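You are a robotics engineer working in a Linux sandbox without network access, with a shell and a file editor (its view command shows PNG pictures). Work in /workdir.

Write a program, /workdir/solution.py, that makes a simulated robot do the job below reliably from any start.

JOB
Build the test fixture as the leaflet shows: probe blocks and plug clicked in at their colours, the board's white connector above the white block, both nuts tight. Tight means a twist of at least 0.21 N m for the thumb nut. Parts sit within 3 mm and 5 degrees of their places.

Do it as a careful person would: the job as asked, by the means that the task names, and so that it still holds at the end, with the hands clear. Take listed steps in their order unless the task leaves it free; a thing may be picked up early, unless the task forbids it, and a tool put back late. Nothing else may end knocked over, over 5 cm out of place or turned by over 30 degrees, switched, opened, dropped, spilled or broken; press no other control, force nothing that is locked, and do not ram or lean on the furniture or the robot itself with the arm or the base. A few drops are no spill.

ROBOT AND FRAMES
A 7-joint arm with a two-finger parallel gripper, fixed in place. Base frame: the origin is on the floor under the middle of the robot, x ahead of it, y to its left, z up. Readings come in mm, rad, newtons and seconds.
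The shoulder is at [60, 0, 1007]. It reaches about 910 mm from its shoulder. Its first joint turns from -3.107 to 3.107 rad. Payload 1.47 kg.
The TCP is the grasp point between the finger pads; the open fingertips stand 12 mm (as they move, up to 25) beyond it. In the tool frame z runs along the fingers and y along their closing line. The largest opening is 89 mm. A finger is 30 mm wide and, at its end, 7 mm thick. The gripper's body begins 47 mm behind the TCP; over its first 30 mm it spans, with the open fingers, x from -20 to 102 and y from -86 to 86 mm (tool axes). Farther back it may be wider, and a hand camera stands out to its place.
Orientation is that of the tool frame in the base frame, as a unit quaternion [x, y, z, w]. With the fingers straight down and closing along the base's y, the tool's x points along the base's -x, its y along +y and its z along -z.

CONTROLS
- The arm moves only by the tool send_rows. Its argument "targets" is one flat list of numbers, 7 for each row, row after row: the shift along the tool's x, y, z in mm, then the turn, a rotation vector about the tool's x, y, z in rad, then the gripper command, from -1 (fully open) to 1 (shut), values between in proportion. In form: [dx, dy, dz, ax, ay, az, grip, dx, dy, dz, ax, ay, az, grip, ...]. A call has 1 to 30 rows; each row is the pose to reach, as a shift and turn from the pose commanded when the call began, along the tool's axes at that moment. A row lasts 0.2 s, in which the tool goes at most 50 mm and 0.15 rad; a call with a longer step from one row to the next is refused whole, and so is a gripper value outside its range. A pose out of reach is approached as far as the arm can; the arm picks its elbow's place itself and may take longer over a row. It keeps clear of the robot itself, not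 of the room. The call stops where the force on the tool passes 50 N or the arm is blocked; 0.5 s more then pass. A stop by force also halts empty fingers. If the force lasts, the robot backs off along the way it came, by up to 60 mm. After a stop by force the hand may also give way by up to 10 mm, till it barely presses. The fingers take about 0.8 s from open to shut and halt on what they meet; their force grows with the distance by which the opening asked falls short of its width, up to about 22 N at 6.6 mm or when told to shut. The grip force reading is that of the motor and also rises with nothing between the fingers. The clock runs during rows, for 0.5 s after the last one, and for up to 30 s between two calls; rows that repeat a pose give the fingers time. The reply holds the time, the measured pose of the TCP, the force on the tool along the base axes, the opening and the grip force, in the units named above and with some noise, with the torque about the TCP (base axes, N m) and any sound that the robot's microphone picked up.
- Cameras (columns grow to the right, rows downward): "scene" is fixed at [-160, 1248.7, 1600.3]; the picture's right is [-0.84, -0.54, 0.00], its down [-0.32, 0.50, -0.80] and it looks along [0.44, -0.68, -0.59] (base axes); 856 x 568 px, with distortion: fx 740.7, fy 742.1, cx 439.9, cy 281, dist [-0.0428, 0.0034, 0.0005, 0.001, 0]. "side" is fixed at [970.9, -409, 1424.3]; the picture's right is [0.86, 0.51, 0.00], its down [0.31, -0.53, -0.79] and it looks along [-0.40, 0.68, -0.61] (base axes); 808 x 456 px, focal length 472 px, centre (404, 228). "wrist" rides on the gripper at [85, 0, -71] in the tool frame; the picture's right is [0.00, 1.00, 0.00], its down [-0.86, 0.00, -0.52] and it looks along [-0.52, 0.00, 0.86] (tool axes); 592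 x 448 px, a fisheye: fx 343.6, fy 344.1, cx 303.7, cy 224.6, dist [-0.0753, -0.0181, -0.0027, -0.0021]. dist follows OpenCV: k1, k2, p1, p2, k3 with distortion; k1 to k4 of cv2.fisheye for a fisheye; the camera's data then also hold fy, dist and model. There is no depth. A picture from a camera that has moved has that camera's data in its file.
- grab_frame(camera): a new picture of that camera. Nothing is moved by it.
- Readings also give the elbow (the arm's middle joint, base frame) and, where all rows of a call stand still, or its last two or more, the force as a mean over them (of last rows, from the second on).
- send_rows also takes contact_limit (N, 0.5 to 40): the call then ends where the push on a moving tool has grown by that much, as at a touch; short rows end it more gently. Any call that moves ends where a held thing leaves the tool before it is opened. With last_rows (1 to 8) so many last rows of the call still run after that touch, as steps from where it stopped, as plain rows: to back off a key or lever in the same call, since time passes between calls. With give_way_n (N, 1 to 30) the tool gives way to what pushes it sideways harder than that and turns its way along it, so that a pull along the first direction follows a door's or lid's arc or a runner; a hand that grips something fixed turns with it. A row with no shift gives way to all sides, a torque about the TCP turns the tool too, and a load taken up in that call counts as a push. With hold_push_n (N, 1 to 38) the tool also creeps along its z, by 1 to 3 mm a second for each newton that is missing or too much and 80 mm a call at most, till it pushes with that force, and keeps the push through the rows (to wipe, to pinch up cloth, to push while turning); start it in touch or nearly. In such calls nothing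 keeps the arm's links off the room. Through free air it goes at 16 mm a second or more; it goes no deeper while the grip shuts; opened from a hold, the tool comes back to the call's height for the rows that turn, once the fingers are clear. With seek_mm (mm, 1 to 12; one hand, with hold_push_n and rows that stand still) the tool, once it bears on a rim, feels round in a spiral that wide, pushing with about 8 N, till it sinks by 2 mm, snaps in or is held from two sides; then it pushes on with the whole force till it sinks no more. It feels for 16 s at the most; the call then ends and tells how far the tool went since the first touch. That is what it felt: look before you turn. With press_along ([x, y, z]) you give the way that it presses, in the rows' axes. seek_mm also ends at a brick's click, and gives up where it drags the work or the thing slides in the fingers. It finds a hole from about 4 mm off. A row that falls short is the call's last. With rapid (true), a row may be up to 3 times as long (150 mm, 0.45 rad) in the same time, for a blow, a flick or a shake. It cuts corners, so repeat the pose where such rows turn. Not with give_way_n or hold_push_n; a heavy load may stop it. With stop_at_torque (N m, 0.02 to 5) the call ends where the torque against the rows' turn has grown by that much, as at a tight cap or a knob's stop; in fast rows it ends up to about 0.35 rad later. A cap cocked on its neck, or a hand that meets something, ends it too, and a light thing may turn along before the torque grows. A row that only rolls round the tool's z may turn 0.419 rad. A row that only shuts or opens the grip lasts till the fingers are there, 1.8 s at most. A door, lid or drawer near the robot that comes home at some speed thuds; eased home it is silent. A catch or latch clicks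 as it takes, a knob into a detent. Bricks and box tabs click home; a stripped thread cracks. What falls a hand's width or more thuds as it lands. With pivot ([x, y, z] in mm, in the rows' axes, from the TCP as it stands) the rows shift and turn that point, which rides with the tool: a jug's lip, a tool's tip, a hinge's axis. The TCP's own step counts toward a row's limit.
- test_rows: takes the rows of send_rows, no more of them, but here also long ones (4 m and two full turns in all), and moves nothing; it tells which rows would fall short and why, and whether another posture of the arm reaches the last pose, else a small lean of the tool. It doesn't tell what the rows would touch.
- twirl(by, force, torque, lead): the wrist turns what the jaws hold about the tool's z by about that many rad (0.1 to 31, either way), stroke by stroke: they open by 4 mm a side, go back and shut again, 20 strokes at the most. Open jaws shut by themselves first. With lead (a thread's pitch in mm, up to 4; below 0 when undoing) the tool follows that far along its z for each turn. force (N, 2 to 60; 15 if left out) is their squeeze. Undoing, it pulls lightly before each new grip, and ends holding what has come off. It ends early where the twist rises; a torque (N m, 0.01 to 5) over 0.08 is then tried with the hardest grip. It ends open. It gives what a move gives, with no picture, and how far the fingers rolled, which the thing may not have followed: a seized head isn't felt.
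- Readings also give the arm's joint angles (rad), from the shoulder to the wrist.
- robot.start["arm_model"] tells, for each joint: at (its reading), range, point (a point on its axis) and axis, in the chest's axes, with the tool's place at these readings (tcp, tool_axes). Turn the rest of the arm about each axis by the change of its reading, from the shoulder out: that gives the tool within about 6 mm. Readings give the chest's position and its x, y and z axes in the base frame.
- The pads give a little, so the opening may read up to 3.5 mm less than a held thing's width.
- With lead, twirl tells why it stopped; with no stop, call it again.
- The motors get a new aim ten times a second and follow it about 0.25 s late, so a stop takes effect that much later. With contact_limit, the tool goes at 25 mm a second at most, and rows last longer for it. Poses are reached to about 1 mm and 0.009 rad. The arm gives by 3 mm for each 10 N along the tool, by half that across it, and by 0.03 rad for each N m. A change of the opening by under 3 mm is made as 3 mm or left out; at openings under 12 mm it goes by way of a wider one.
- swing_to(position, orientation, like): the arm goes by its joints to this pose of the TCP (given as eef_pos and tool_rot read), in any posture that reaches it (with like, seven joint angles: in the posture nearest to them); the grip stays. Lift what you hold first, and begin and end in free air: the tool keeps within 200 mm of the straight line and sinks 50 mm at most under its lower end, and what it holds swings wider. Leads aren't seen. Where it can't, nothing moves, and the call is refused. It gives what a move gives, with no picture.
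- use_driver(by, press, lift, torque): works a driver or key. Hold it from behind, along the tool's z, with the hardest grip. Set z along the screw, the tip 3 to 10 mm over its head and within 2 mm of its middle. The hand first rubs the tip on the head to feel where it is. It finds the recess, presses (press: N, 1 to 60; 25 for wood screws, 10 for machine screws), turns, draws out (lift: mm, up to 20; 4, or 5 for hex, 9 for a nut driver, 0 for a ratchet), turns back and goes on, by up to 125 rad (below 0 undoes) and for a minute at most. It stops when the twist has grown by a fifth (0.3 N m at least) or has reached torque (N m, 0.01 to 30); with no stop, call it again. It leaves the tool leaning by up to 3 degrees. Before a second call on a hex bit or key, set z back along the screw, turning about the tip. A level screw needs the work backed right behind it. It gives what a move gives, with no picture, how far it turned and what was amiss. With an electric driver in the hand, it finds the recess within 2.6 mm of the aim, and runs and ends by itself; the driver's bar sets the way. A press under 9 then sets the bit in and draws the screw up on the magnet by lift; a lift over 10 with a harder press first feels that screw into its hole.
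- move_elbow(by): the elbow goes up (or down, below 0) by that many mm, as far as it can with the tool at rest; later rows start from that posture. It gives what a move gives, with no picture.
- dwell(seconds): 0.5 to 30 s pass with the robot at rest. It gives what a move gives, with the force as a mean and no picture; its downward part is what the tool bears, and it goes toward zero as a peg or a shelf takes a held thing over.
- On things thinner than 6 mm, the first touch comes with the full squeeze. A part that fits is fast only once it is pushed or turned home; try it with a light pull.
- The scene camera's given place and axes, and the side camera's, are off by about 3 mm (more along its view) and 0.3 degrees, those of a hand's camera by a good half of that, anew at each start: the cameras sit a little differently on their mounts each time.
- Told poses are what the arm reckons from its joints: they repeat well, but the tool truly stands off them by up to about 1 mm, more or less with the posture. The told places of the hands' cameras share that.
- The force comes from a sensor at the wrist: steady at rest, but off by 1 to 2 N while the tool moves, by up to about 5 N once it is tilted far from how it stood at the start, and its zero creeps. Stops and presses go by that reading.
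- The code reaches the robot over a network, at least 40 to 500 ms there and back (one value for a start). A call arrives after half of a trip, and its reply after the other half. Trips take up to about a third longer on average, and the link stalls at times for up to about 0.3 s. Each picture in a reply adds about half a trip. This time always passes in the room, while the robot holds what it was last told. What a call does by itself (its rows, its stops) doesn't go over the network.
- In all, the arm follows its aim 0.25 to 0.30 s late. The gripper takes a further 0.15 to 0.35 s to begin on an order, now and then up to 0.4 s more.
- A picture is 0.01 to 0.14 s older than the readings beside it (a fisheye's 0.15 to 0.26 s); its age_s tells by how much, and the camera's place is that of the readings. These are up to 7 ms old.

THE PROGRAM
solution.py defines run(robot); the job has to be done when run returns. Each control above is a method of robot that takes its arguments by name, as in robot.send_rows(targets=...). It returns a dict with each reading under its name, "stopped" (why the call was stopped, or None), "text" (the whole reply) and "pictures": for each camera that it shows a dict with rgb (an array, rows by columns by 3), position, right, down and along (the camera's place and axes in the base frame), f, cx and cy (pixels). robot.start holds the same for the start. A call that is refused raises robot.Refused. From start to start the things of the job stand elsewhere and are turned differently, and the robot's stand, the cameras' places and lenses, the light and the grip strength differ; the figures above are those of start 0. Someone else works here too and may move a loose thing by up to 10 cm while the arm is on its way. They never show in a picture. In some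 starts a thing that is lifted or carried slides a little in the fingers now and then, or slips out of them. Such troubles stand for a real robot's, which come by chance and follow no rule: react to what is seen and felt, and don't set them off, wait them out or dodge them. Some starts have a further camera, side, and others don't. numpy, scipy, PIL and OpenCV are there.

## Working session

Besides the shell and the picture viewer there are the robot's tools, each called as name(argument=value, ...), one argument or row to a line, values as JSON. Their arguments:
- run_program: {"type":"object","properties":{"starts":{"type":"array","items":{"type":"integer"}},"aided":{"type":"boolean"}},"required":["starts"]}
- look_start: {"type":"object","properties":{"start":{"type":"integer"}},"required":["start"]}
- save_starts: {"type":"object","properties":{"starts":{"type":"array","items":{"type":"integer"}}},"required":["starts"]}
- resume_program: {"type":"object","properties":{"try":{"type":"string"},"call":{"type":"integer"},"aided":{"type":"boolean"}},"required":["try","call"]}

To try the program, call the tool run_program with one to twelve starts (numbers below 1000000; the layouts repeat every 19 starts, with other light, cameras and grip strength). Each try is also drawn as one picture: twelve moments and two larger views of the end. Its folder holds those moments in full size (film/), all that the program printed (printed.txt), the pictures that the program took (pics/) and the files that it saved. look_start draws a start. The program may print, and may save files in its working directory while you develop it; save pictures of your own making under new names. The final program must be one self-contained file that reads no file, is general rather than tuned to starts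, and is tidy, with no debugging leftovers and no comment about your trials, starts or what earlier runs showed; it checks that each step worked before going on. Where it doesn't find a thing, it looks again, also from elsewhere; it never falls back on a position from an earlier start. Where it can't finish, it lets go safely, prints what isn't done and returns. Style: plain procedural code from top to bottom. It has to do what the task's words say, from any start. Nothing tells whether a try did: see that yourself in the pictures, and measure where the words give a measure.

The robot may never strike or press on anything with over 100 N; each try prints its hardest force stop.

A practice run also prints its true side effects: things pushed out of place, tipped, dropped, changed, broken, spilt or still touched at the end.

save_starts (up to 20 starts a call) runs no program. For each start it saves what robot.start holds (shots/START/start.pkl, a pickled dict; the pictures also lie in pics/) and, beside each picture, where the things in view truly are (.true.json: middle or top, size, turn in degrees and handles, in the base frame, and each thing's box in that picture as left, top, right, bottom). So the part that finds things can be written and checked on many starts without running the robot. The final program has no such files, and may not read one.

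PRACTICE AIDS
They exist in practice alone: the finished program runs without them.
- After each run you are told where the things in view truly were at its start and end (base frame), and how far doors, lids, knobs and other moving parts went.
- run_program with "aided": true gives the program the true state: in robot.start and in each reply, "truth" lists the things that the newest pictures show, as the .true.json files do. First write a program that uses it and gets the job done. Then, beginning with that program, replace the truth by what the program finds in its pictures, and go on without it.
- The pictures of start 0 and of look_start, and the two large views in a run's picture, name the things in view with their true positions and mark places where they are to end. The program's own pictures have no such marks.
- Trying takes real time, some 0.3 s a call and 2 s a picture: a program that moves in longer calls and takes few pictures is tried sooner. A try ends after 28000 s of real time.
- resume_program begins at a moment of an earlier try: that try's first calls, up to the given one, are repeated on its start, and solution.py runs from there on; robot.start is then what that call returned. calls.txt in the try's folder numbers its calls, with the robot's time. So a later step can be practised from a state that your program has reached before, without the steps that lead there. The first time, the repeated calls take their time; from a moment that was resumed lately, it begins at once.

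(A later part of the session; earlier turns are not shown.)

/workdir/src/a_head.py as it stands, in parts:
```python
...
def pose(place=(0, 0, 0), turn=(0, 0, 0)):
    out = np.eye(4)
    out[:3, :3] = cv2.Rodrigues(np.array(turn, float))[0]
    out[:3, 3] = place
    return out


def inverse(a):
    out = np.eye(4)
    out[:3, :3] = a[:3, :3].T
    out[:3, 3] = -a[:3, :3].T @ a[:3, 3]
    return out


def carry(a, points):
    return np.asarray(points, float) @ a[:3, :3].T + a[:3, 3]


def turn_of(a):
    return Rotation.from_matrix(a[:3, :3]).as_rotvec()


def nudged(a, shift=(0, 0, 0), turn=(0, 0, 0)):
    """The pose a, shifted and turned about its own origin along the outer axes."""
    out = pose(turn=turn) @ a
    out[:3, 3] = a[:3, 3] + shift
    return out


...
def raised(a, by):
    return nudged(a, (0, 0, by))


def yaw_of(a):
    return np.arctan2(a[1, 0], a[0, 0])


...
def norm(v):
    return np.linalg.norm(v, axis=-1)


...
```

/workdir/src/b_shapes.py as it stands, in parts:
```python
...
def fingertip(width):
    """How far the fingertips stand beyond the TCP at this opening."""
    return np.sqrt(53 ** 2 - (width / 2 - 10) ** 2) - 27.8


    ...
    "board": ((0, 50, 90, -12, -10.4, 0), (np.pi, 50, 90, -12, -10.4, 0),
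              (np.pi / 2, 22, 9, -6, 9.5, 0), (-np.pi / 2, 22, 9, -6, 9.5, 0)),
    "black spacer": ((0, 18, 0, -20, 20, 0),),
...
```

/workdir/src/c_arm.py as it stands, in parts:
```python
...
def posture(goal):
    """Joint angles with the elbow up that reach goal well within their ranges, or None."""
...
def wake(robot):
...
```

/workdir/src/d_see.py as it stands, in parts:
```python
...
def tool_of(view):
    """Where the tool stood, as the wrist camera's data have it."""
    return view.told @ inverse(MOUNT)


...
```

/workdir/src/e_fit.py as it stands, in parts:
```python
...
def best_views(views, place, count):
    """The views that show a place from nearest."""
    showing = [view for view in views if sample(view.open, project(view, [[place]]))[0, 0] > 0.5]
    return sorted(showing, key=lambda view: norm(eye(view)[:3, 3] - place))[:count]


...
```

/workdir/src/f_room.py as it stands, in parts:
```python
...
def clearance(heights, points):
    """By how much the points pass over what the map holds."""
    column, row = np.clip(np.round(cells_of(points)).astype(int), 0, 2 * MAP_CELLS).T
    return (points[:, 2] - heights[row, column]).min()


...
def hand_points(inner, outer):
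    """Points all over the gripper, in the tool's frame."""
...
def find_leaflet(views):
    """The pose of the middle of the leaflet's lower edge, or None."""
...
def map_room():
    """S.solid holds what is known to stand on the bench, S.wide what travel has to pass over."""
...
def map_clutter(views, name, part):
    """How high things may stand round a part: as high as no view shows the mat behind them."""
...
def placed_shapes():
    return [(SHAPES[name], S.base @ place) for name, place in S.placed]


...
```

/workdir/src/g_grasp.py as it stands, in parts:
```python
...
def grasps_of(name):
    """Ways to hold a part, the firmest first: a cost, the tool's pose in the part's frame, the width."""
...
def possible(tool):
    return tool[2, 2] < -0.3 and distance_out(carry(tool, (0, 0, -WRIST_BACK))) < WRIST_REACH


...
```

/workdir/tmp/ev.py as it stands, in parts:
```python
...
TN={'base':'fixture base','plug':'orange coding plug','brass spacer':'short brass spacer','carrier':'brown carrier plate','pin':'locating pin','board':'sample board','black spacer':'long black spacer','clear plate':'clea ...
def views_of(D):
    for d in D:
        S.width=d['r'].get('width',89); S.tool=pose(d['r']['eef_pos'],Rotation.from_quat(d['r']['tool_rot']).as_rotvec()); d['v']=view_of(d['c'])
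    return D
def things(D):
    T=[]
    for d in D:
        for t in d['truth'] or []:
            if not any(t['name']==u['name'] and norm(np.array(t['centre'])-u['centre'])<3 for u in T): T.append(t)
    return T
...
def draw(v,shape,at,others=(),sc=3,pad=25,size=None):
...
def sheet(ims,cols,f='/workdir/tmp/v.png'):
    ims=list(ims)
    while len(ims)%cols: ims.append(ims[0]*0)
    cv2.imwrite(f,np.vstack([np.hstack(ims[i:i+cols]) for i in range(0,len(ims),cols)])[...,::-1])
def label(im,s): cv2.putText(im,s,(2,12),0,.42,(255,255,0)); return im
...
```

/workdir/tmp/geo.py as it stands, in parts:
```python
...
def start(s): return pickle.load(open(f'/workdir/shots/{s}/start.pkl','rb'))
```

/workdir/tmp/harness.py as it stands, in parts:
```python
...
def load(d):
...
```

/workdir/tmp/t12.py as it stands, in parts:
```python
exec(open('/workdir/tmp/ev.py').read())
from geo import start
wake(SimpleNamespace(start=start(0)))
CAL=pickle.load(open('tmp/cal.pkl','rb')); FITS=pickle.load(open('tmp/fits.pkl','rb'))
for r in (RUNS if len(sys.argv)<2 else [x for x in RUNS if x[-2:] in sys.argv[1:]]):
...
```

View /workdir/tmp/v.png

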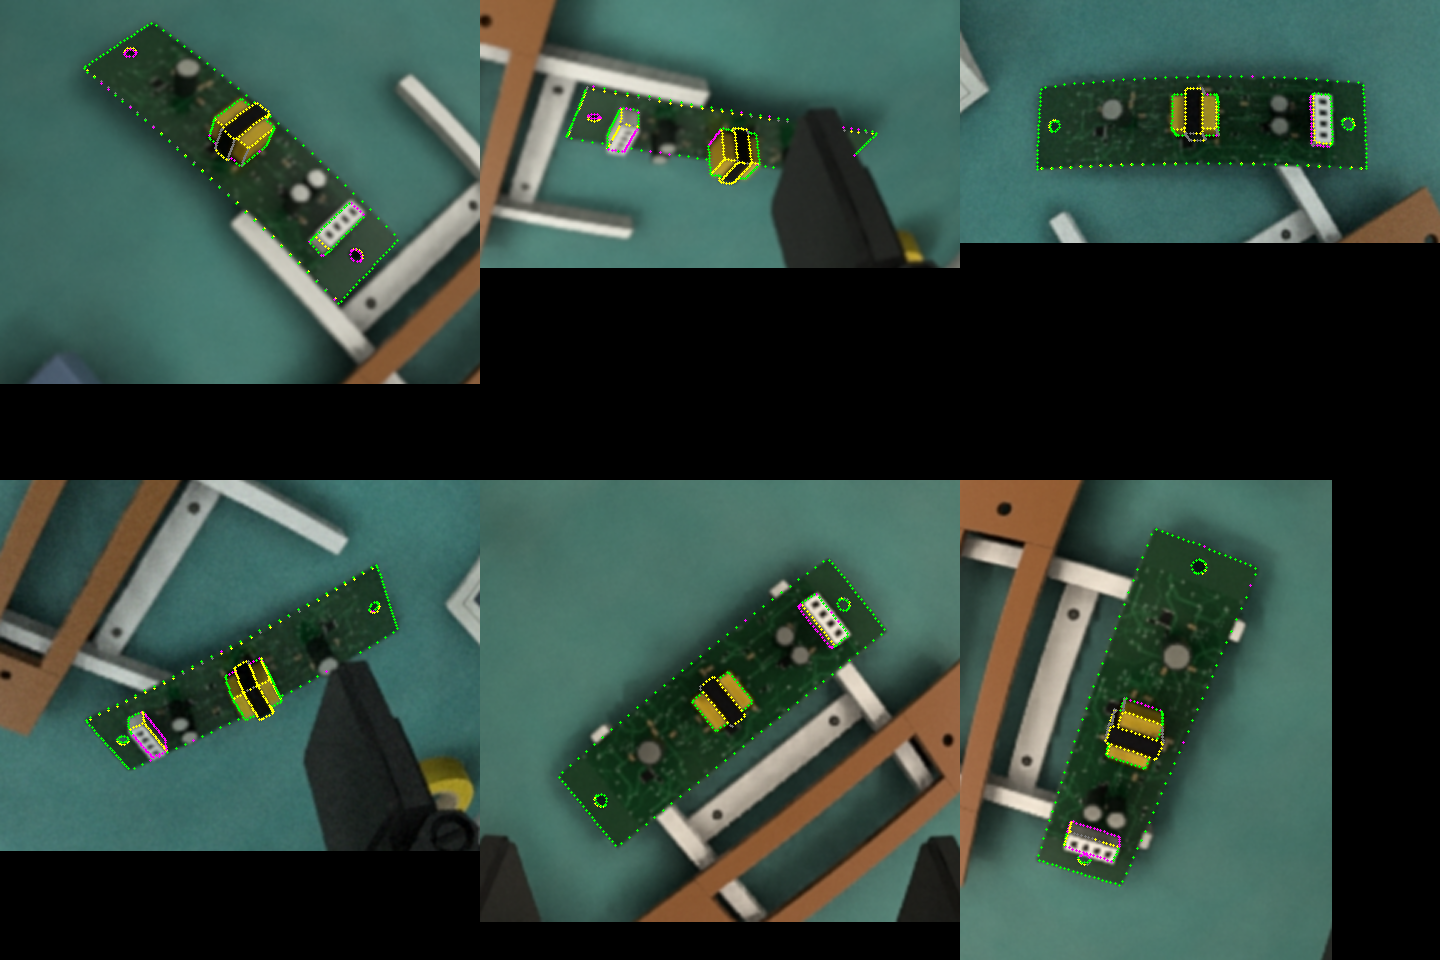

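```bash
cd /workdir; cat > tmp/t13.py <<'E'
exec(open('/workdir/tmp/ev.py').read())
from geo import start
wake(SimpleNamespace(start=start(0)))
CAL=pickle.load(open('tmp/cal.pkl','rb')); FITS=pickle.load(open('tmp/fits.pkl','rb'))
r='runs/009_start23'; name='board'
D=views_of(load(r)); S.survey=[d['v'] for d in D if d['tag']=='survey']; byf={d['file']:d['v'] for d in D}
S.mount_error,S.base=CAL[r]; S.leaflet=find_leaflet(S.survey); k=[n for n,p in STEPS].index(name); S.placed=[(n,pose(p)) for n,p in STEPS[:k]]; map_room()
f=next(f for f in FITS if f[0]==r and f[1]==name); part=f[2]; vs=[byf[x] for x in f[4]]; cl=map_clutter(vs+best_views(S.survey,part[:3,3],3),name,part)
goal=S.base@pose(STEPS[k][1]); n=0; seen=set()
for cost,g,w in grasps_of(name):
    t=part@g
    if not possible(t): continue
    j=posture(t); j2=posture(raised(t,70))
    key=(w,round(np.degrees(np.arccos(-g[2,2]))),round(carry(g,(0,0,fingertip(w)))[0]),round(yaw_of(g)))
    if j is None or key in seen: continue
    seen.add(key); pts=carry(t,hand_points(w,w+8))
    print(f'{cost:.1f}',key,carry(g,(0,0,fingertip(w))),j2 is not None,f'solid {clearance(S.solid,pts):.1f} clut {clearance(cl,pts):.1f} set {clearance(S.solid,carry(goal@g,hand_points(w,w+10))):.1f}',posture(goal@g) is not None); n+=1
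    if n>30: break
print(S.arm.range.T)
E
python tmp/t13.py
```

```text
3.3 (22, 60, 0, 2) [ 0.   4.  -1.5] True solid 5.0 clut 5.0 set -2.5 False
3.6 (22, 68, 0, 2) [ 0.   8.  -1.5] True solid -26.0 clut 2.7 set -3.4 False
3.9 (22, 75, 0, 2) [0. 8. 0.] True solid -58.9 clut 3.1 set -2.5 False
4.2 (22, 82, 0, 2) [ 0. 12.  0.] True solid -87.2 clut 1.2 set -2.9 False
5.3 (50, 68, 20, -3) [ 20.   -0.  -16.9] True solid -20.8 clut -38.7 set -120.1 False
5.7 (50, 60, 30, -3) [ 30.   -0.  -18.4] True solid -21.4 clut -21.4 set -61.2 False
6.4 (50, 68, 30, -3) [ 30.   -0.  -16.9] True solid -20.8 clut -31.6 set -120.1 False
6.9 (50, 60, 40, -3) [ 40.   -0.  -18.4] True solid -21.4 clut -26.5 set -80.5 False
7.4 (50, 52, 50, -3) [ 50.   -0.  -19.9] True solid -21.8 clut -22.0 set -42.9 False
7.8 (50, 68, 40, -3) [ 40.   -0.  -16.9] True solid -20.8 clut -43.6 set -125.2 False
8.3 (50, 60, 50, -3) [ 50.   -0.  -18.4] True solid -21.4 clut -36.2 set -87.2 False
8.9 (50, 52, 60, -3) [ 60.   -0.  -21.4] True solid -23.3 clut -32.3 set -52.5 False
9.4 (50, 45, 70, 3) [ 70.   -0.  -21.4] True solid -22.1 clut -22.5 set -12.0 False
9.4 (50, 68, 50, -3) [ 50.   -0.  -16.9] True solid -20.8 clut -46.4 set -130.3 False
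10.0 (50, 60, 60, -3) [ 60.   -0.  -18.4] True solid -21.5 clut -39.8 set -93.8 False
10.5 (50, 52, 70, -3) [ 70.   -0.  -21.4] True solid -23.3 clut -36.7 set -60.6 False
11.3 (50, 68, 60, -3) [ 60.   -0.  -16.9] True solid -20.8 clut -51.9 set -135.4 False
11.9 (50, 60, 70, -3) [ 70.   -0.  -18.4] True solid -21.5 clut -47.0 set -100.5 False
13.5 (50, 68, 70, -3) [ 70.   -0.  -18.4] True solid -22.3 clut -56.1 set -142.0 False
17.1 (50, 45, 80, 3) [ 80.   -0.  -21.4] True solid -22.1 clut -32.8 set -17.3 False
17.8 (50, 52, 80, -3) [ 80.   -0.  -22.9] True solid -24.8 clut -42.6 set -70.2 False
21.1 (50, 60, 80, -3) [ 80.   -0.  -22.9] True solid -25.8 clut -51.4 set -111.7 False
25.3 (50, 68, 80, -3) [ 80.   -0.  -21.4] True solid -25.2 clut -59.1 set -150.1 False
49.1 (50, 45, 90, 3) [ 90.   -0.  -21.4] True solid -22.1 clut -34.1 set -26.7 False
50.4 (50, 52, 90, -3) [ 90.   -0.  -22.9] True solid -24.8 clut -42.6 set -70.2 False
68.4 (50, 60, 90, -3) [ 90.   -0.  -22.9] True solid -25.9 clut -51.4 set -118.3 False
98.9 (50, 68, 90, -3) [ 90.   -0.  -22.9] True solid -26.7 clut -60.5 set -151.6 False
[[-3.05 -2.02 -3.05 -0.05 -3.05 -1.66 -3.05]
 [ 3.05  2.06  3.05  3.16  3.05  3.11  3.05]]
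```

```bash
cd /workdir; sed -i 's/(np.pi \/ 2, 22, 9, -6, 9.5, 0), (-np.pi \/ 2, 22, 9, -6, 9.5, 0)),/(np.pi \/ 2, 22, 9, -6, 9.5, 0.5), (-np.pi \/ 2, 22, 9, -6, 9.5, 0.5)),/' src/b_shapes.py
cat > tmp/t14.py <<'E'
exec(open('/workdir/tmp/ev.py').read())
for r in ('runs/013_start6','runs/013_start17'):
    D=views_of(load(r)); print([d['tag'] for d in D][:8],len(D))
    ims=[label(cv2.resize(d['c']['rgb'],None,fx=.5,fy=.5),d['tag']) for d in D if d['tag'].startswith(('over','done')) and not any(k in d['tag'] for k in('yellow','blue'))]
    sheet(ims[:30],6); break
E
python tmp/t14.py
```

```text
['look orange coding plug', 'held plug', 'over plug', 'done plug', 'look red probe block', 'held red', 'over red', 'done red'] 61
```

View /workdir/tmp/v.png

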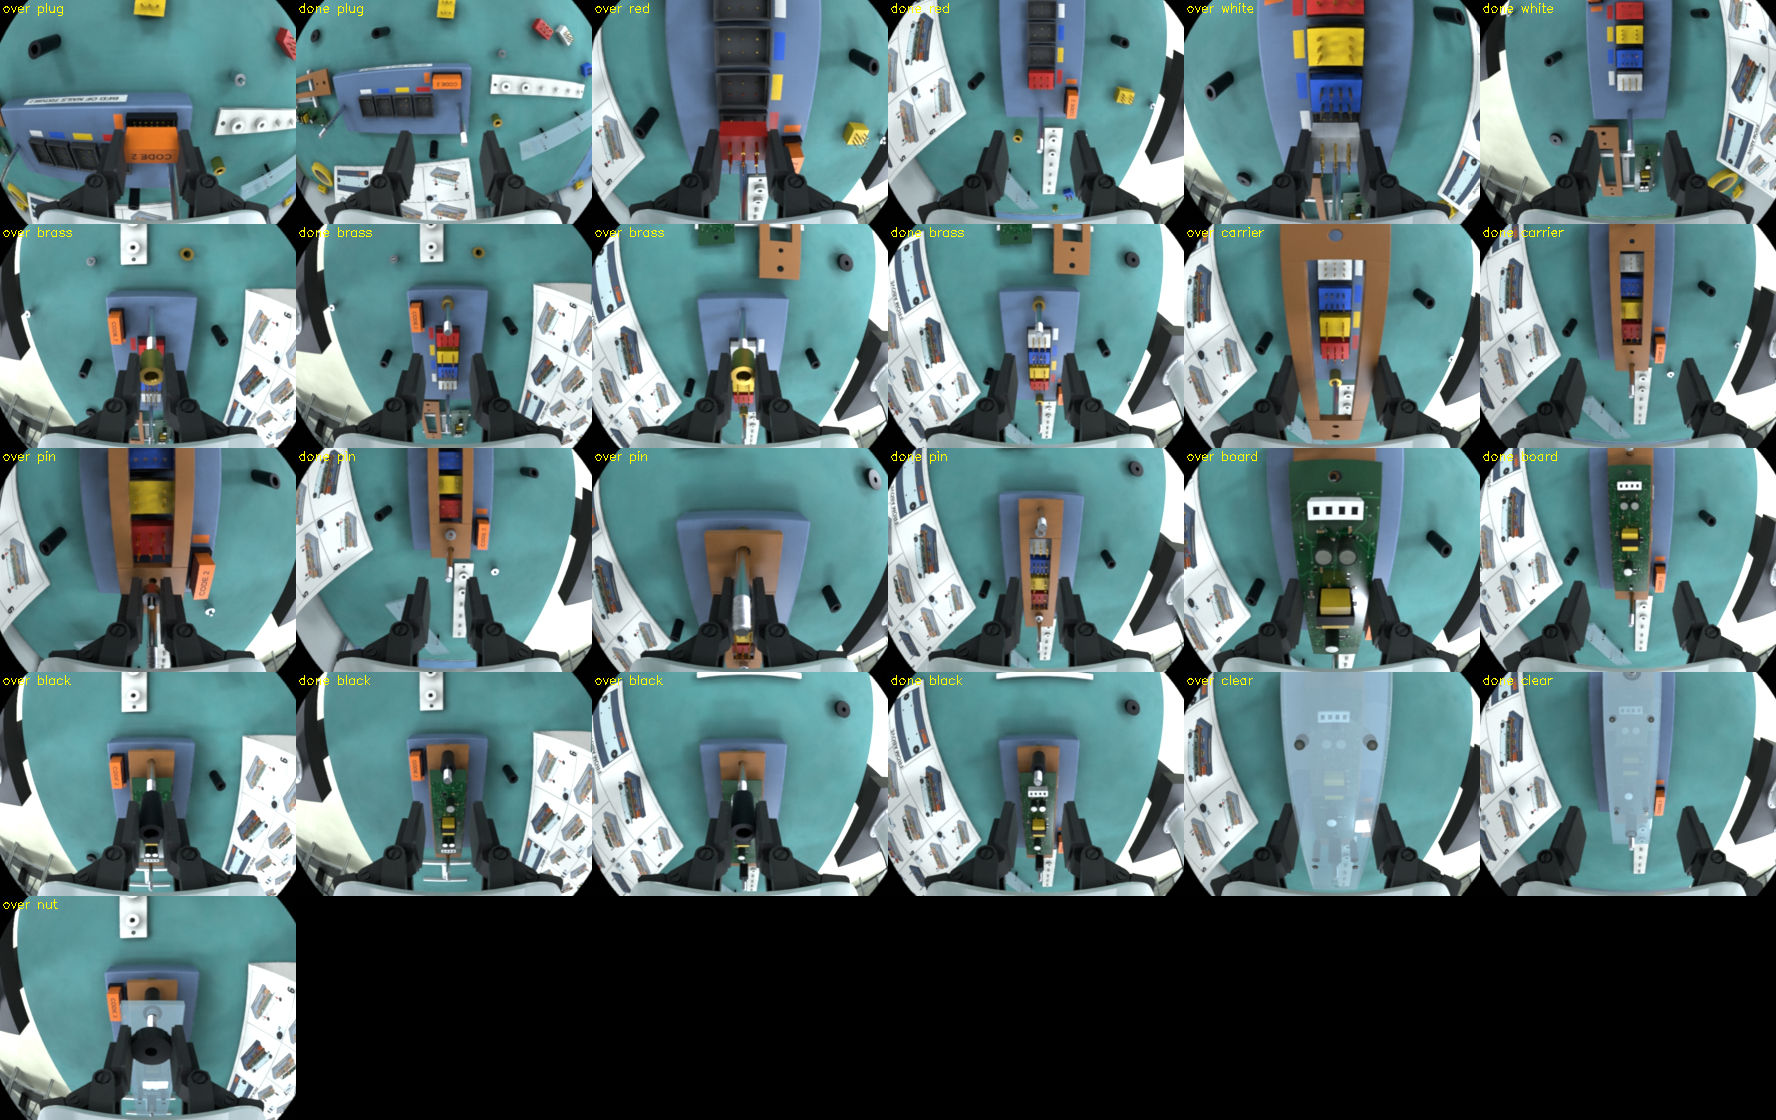

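```bash
cd /workdir; cat > tmp/t15.py <<'E'
exec(open('/workdir/tmp/ev.py').read())
KEY={'plug':'plug','red':'red block','yellow':'yellow block','blue':'blue block','white':'white block','brass':'brass spacer','carrier':'carrier','pin':'pin','board':'board','black':'black spacer','clear':'clear plate','nut':'nut'}
ims=[]; OUT=[]
for r in ('runs/013_start6','runs/013_start17'):
    D=views_of(load(r)); tb=[t for t in things(D) if t['name']=='fixture base'][0]; S.base=pose((*tb['centre'][:2],772),np.radians(tb['yaw'])*UP); S.placed=[]; S.mount_error=np.eye(4)
    B=[d['v'] for d in D if d['tag'] in('done plug','done red','over plug','done brass','over red')]
    S.base,sc=fit(SHAPES['base'],S.base,B,(10,10,.03,2e-4,2e-4,.1),(8,5,3,3,2,2,2),mount=True); print(r,sc,S.base[:3,3],tb['centre'],S.mount_error[:3,3],turn_of(S.mount_error)*1000); k=0
    for d in D:
        w=d['tag'].split(); v=d['v']; others=[(SHAPES['base'],S.base)]+placed_shapes()
        if w[0]=='over':
            name=KEY[w[1]]; tool=tool_of(v); t=min([t for t in d['truth'] if t['name']==TN[name]] or [None],key=lambda t:norm(t['centre']-tool[:3,3]) if t else 0)
            if t is None: print(name,'no truth'); continue
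            at0=pose(t['centre'],(0,0,yaw_of(tool) if name in ROUND else np.radians(t['yaw']))); h=inverse(tool)@at0; h[1,3]=0
            q=np.round(yaw_of(inverse(tool)@at0@pose(turn=(np.pi,0,0)))/(np.pi/2))*np.pi/2; h[:3,:3]=(pose(turn=q*UP)@pose(turn=(np.pi,0,0)))[:3,:3]; at0=tool@h
            OUT.append((name,v,h,S.base,list(S.placed),S.mount_error)); line=f'{name:13s}'
            for sh,tn in(((0,0,0),0),((0,0,5),0),((-4,0,0),0),((0,0,2),.15)):
                st=nudged(at0,tool[:3,:3]@sh,tool[:3,1]*tn)
                at,sc=fit(SHAPES[name],st,[v],(5,.2,5,.01,.15,.005),(20,14,8,5,3,2,2),others,tool)
                s_,t_=gap(at0,at); line+=f' | {(s_@tool[:3,:3])[[0,2]]} {np.degrees(t_@tool[:3,1]):.1f} {sc:.2f}'
                if sh==(0,0,0): ims.append(label(draw(v,SHAPES[name],at,others,size=290,pad=20),name))
            b,sb=fit(SHAPES['base'],S.base,[v],(3,3,.03,2e-4,2e-4,.02),(8,5,3,2,2),placed_shapes()+[(SHAPES[name],at0)])
            print(line,'| base',gap(S.base,b)[0][:2],f'{np.degrees(gap(S.base,b)[1][2]):.2f} {sb:.2f}')
        if w[0]=='done':
            n,p=STEPS[k]; k+=1; S.placed.append((n,pose(p)))
sheet(ims,6); pickle.dump(OUT,open('tmp/inhand.pkl','wb'))
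E
python tmp/t15.py
```

```text
runs/013_start6 0.6830673100309334 [506.14 -99.4  772.  ] [506.0, -100.0, 805.0] [ 0.53 -0.58  0.36] [-0.53  0.78  0.9 ]
plug          | [-1.93  0.98] -0.1 0.70 | [-2.01  1.07] -0.1 0.71 | [-2.    1.06] -0.1 0.72 | [-2.32  1.42] 0.9 0.73 | base [-0.04  0.  ] -0.00 0.75
red block     | [-1.3  -0.59] 0.4 0.79 | [-1.22 -0.68] 0.3 0.80 | [-1.31 -0.57] 0.4 0.82 | [-1.26 -0.66] 0.4 0.81 | base [0.02 0.02] -0.03 0.87
yellow block  | [-1.27 -0.37] 0.4 0.77 | [-1.36 -0.26] 0.4 0.78 | [-1.34 -0.28] 0.5 0.78 | [-1.3  -0.34] 0.5 0.77 | base [ 0.17 -0.11] -0.00 0.85
blue block    | [ 0.66 -0.46] 0.5 0.72 | [ 0.59 -0.38] 0.5 0.72 | [ 0.6  -0.39] 0.6 0.72 | [ 0.58 -0.38] 0.6 0.72 | base [0.24 0.02] 0.02 0.76
white block   | [ 0.68 -1.46] 0.6 0.73 | [ 0.41 -1.16] 0.5 0.73 | [ 0.46 -1.22] 0.4 0.73 | [ 0.43 -1.19] 0.5 0.74 | base [ 0.61 -0.16] -0.05 0.80
brass spacer  | [1.93 0.01] -1.2 0.83 | [1.83 0.12] -1.1 0.82 | [1.94 0.  ] -1.1 0.82 | [-0.03  1.95] 5.4 0.83 | base [-0.13  0.21] -0.06 0.67
brass spacer  | [ 0.18 -0.46] -1.5 0.59 | [-0.5   0.47] -1.1 0.63 | [ 0.04 -0.28] -1.4 0.59 | [-2.1   1.93] 5.6 0.67 | base [ 0.19 -0.18] 0.15 0.53
carrier       | [-1.11  2.27] -0.1 0.66 | [-1.1   2.26] -0.1 0.66 | [-1.1   2.26] -0.1 0.65 | [-1.11  2.27] -0.1 0.66 | base [0. 0.] 0.00 0.00
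pin           | [-2.51  1.56] -3.1 0.42 | [-3.61  2.86] -2.8 0.41 | [-6.99  2.22] 2.9 0.32 | [-3.63  4.12] 3.4 0.36 | base [0.04 0.06] 0.03 0.91
pin           | [-1.77 -3.6 ] -0.9 0.15 | [2.78 6.83] 4.7 0.19 | [-4.53 -2.29] -0.9 0.16 | [-1.83  0.91] 10.9 0.24 | base [0.23 0.5 ] -0.01 0.73
board         | [-1.32  0.23] 0.1 0.69 | [-1.32  0.23] 0.1 0.69 | [-1.32  0.22] 0.1 0.69 | [-1.32  0.24] 0.1 0.68 | base [ 0.13 -0.  ] -0.02 0.87
black spacer  | [-0.7   0.75] 5.3 0.29 | [-0.83  0.86] 5.6 0.29 | [-0.79  0.8 ] 5.5 0.29 | [-1.5   1.48] 6.9 0.30 | base [-0.1  -0.42] -0.13 0.61
black spacer  | [-0.64 -1.9 ] 6.9 0.32 | [-0.87 -1.68] 7.3 0.33 | [-0.87 -1.71] 7.4 0.33 | [-1.81 -0.9 ] 9.6 0.35 | base [0.74 0.76] -0.11 0.77
clear plate   | [-0.64  0.21] 0.3 0.91 | [-0.65  0.22] 0.3 0.91 | [-1.56  0.37] 0.4 0.92 | [-0.65  0.22] 0.3 0.91 | base [0.88 0.03] 0.34 0.13
nut           | [1.26 0.48] 0.8 0.51 | [1.1  0.64] 0.6 0.51 | [1.15 0.59] 0.7 0.51 | [1.35 0.38] 1.0 0.51 | base [-0.11 -0.02] -0.06 0.49
runs/013_start17 0.7034803038724672 [528.93 219.6  772.  ] [529.0, 219.0, 805.0] [-1.63 -0.87 -1.05] [-0.96  0.23 -3.6 ]
plug          | [-0.65  1.08] 0.3 0.67 | [-0.72  1.15] 0.4 0.69 | [-0.7   1.13] 0.4 0.68 | [-0.7   1.13] 0.4 0.72 | base [-0.17 -0.  ] -0.05 0.74
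red block     | [-0.81 -0.65] -0.1 0.72 | [-0.88 -0.57] -0.1 0.71 | [-0.87 -0.59] -0.1 0.72 | [-0.86 -0.63] 0.1 0.71 | base [0.04 0.08] -0.01 0.88
yellow block  | [-0.16 -1.86] 0.5 0.73 | [-0.26 -1.7 ] 0.4 0.74 | [-0.22 -1.77] 0.5 0.74 | [-0.14 -1.93] 0.8 0.74 | base [-0.26 -0.07] -0.12 0.85
blue block    | [-0.09 -1.15] 0.4 0.58 | [-0.31 -0.84] 0.3 0.62 | [-0.27 -0.92] 0.3 0.60 | [-0.27 -0.94] 0.5 0.61 | base [-0.17 -0.33] -0.09 0.73
white block   | [-0.63 -0.33] -0.1 0.53 | [-0.74 -0.21] -0.1 0.55 | [-0.7  -0.26] -0.1 0.54 | [-0.69 -0.27] 0.0 0.54 | base [-0.09 -0.23] -0.10 0.81
brass spacer  | [ 1.05 -0.48] -0.8 0.85 | [-0.9   1.46] 5.8 0.89 | [ 1.01 -0.44] -0.8 0.86 | [-0.96  1.53] 6.4 0.89 | base [0.15 0.2 ] 0.05 0.63
brass spacer  | [ 0.34 -0.71] -0.6 0.86 | [ 0.21 -0.56] -0.5 0.86 | [ 0.23 -0.59] -0.5 0.87 | [-1.75  1.33] 7.0 0.86 | base [-0.39 -0.07] -0.00 0.80
carrier       | [0.12 0.41] -0.3 0.74 | [0.12 0.41] -0.3 0.74 | [0.12 0.42] -0.3 0.74 | [0.12 0.41] -0.3 0.74 | base [0. 0.] 0.00 0.00
pin           | [-1.33 -1.78] -0.1 0.11 | [-2.46  4.87] 2.3 0.15 | [-3.66  1.12] 0.7 0.07 | [-2.39  2.89] 13.9 0.20 | base [-0.67  0.14] -0.44 0.36
pin           | [-2.01  1.86] 0.5 0.23 | [1.85 6.26] -4.4 0.12 | [-7.98 -1.35] 6.4 0.31 | [-2.2   2.28] 1.7 0.24 | base [ 0.11 -0.09] -0.12 0.79
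board         | [-0.29 -0.71] -0.1 0.80 | [-0.29 -0.7 ] -0.1 0.80 | [-0.29 -0.71] -0.1 0.80 | [-0.29 -0.7 ] -0.1 0.81 | base [0.72 1.03] -0.17 0.85
black spacer  | [ 2.17 -4.78] 5.7 0.38 | [-0.43 -2.43] 10.6 0.42 | [-0.61 -2.28] 11.0 0.43 | [-1.35 -1.67] 13.0 0.41 | base [-0.2   0.18] -0.06 0.44
black spacer  | [ 0.94 -0.32] -0.7 0.56 | [ 0.89 -0.26] -0.7 0.57 | [ 0.91 -0.29] -0.7 0.57 | [-1.    1.62] 2.1 0.57 | base [ 0.16 -0.18] -0.07 0.90
```

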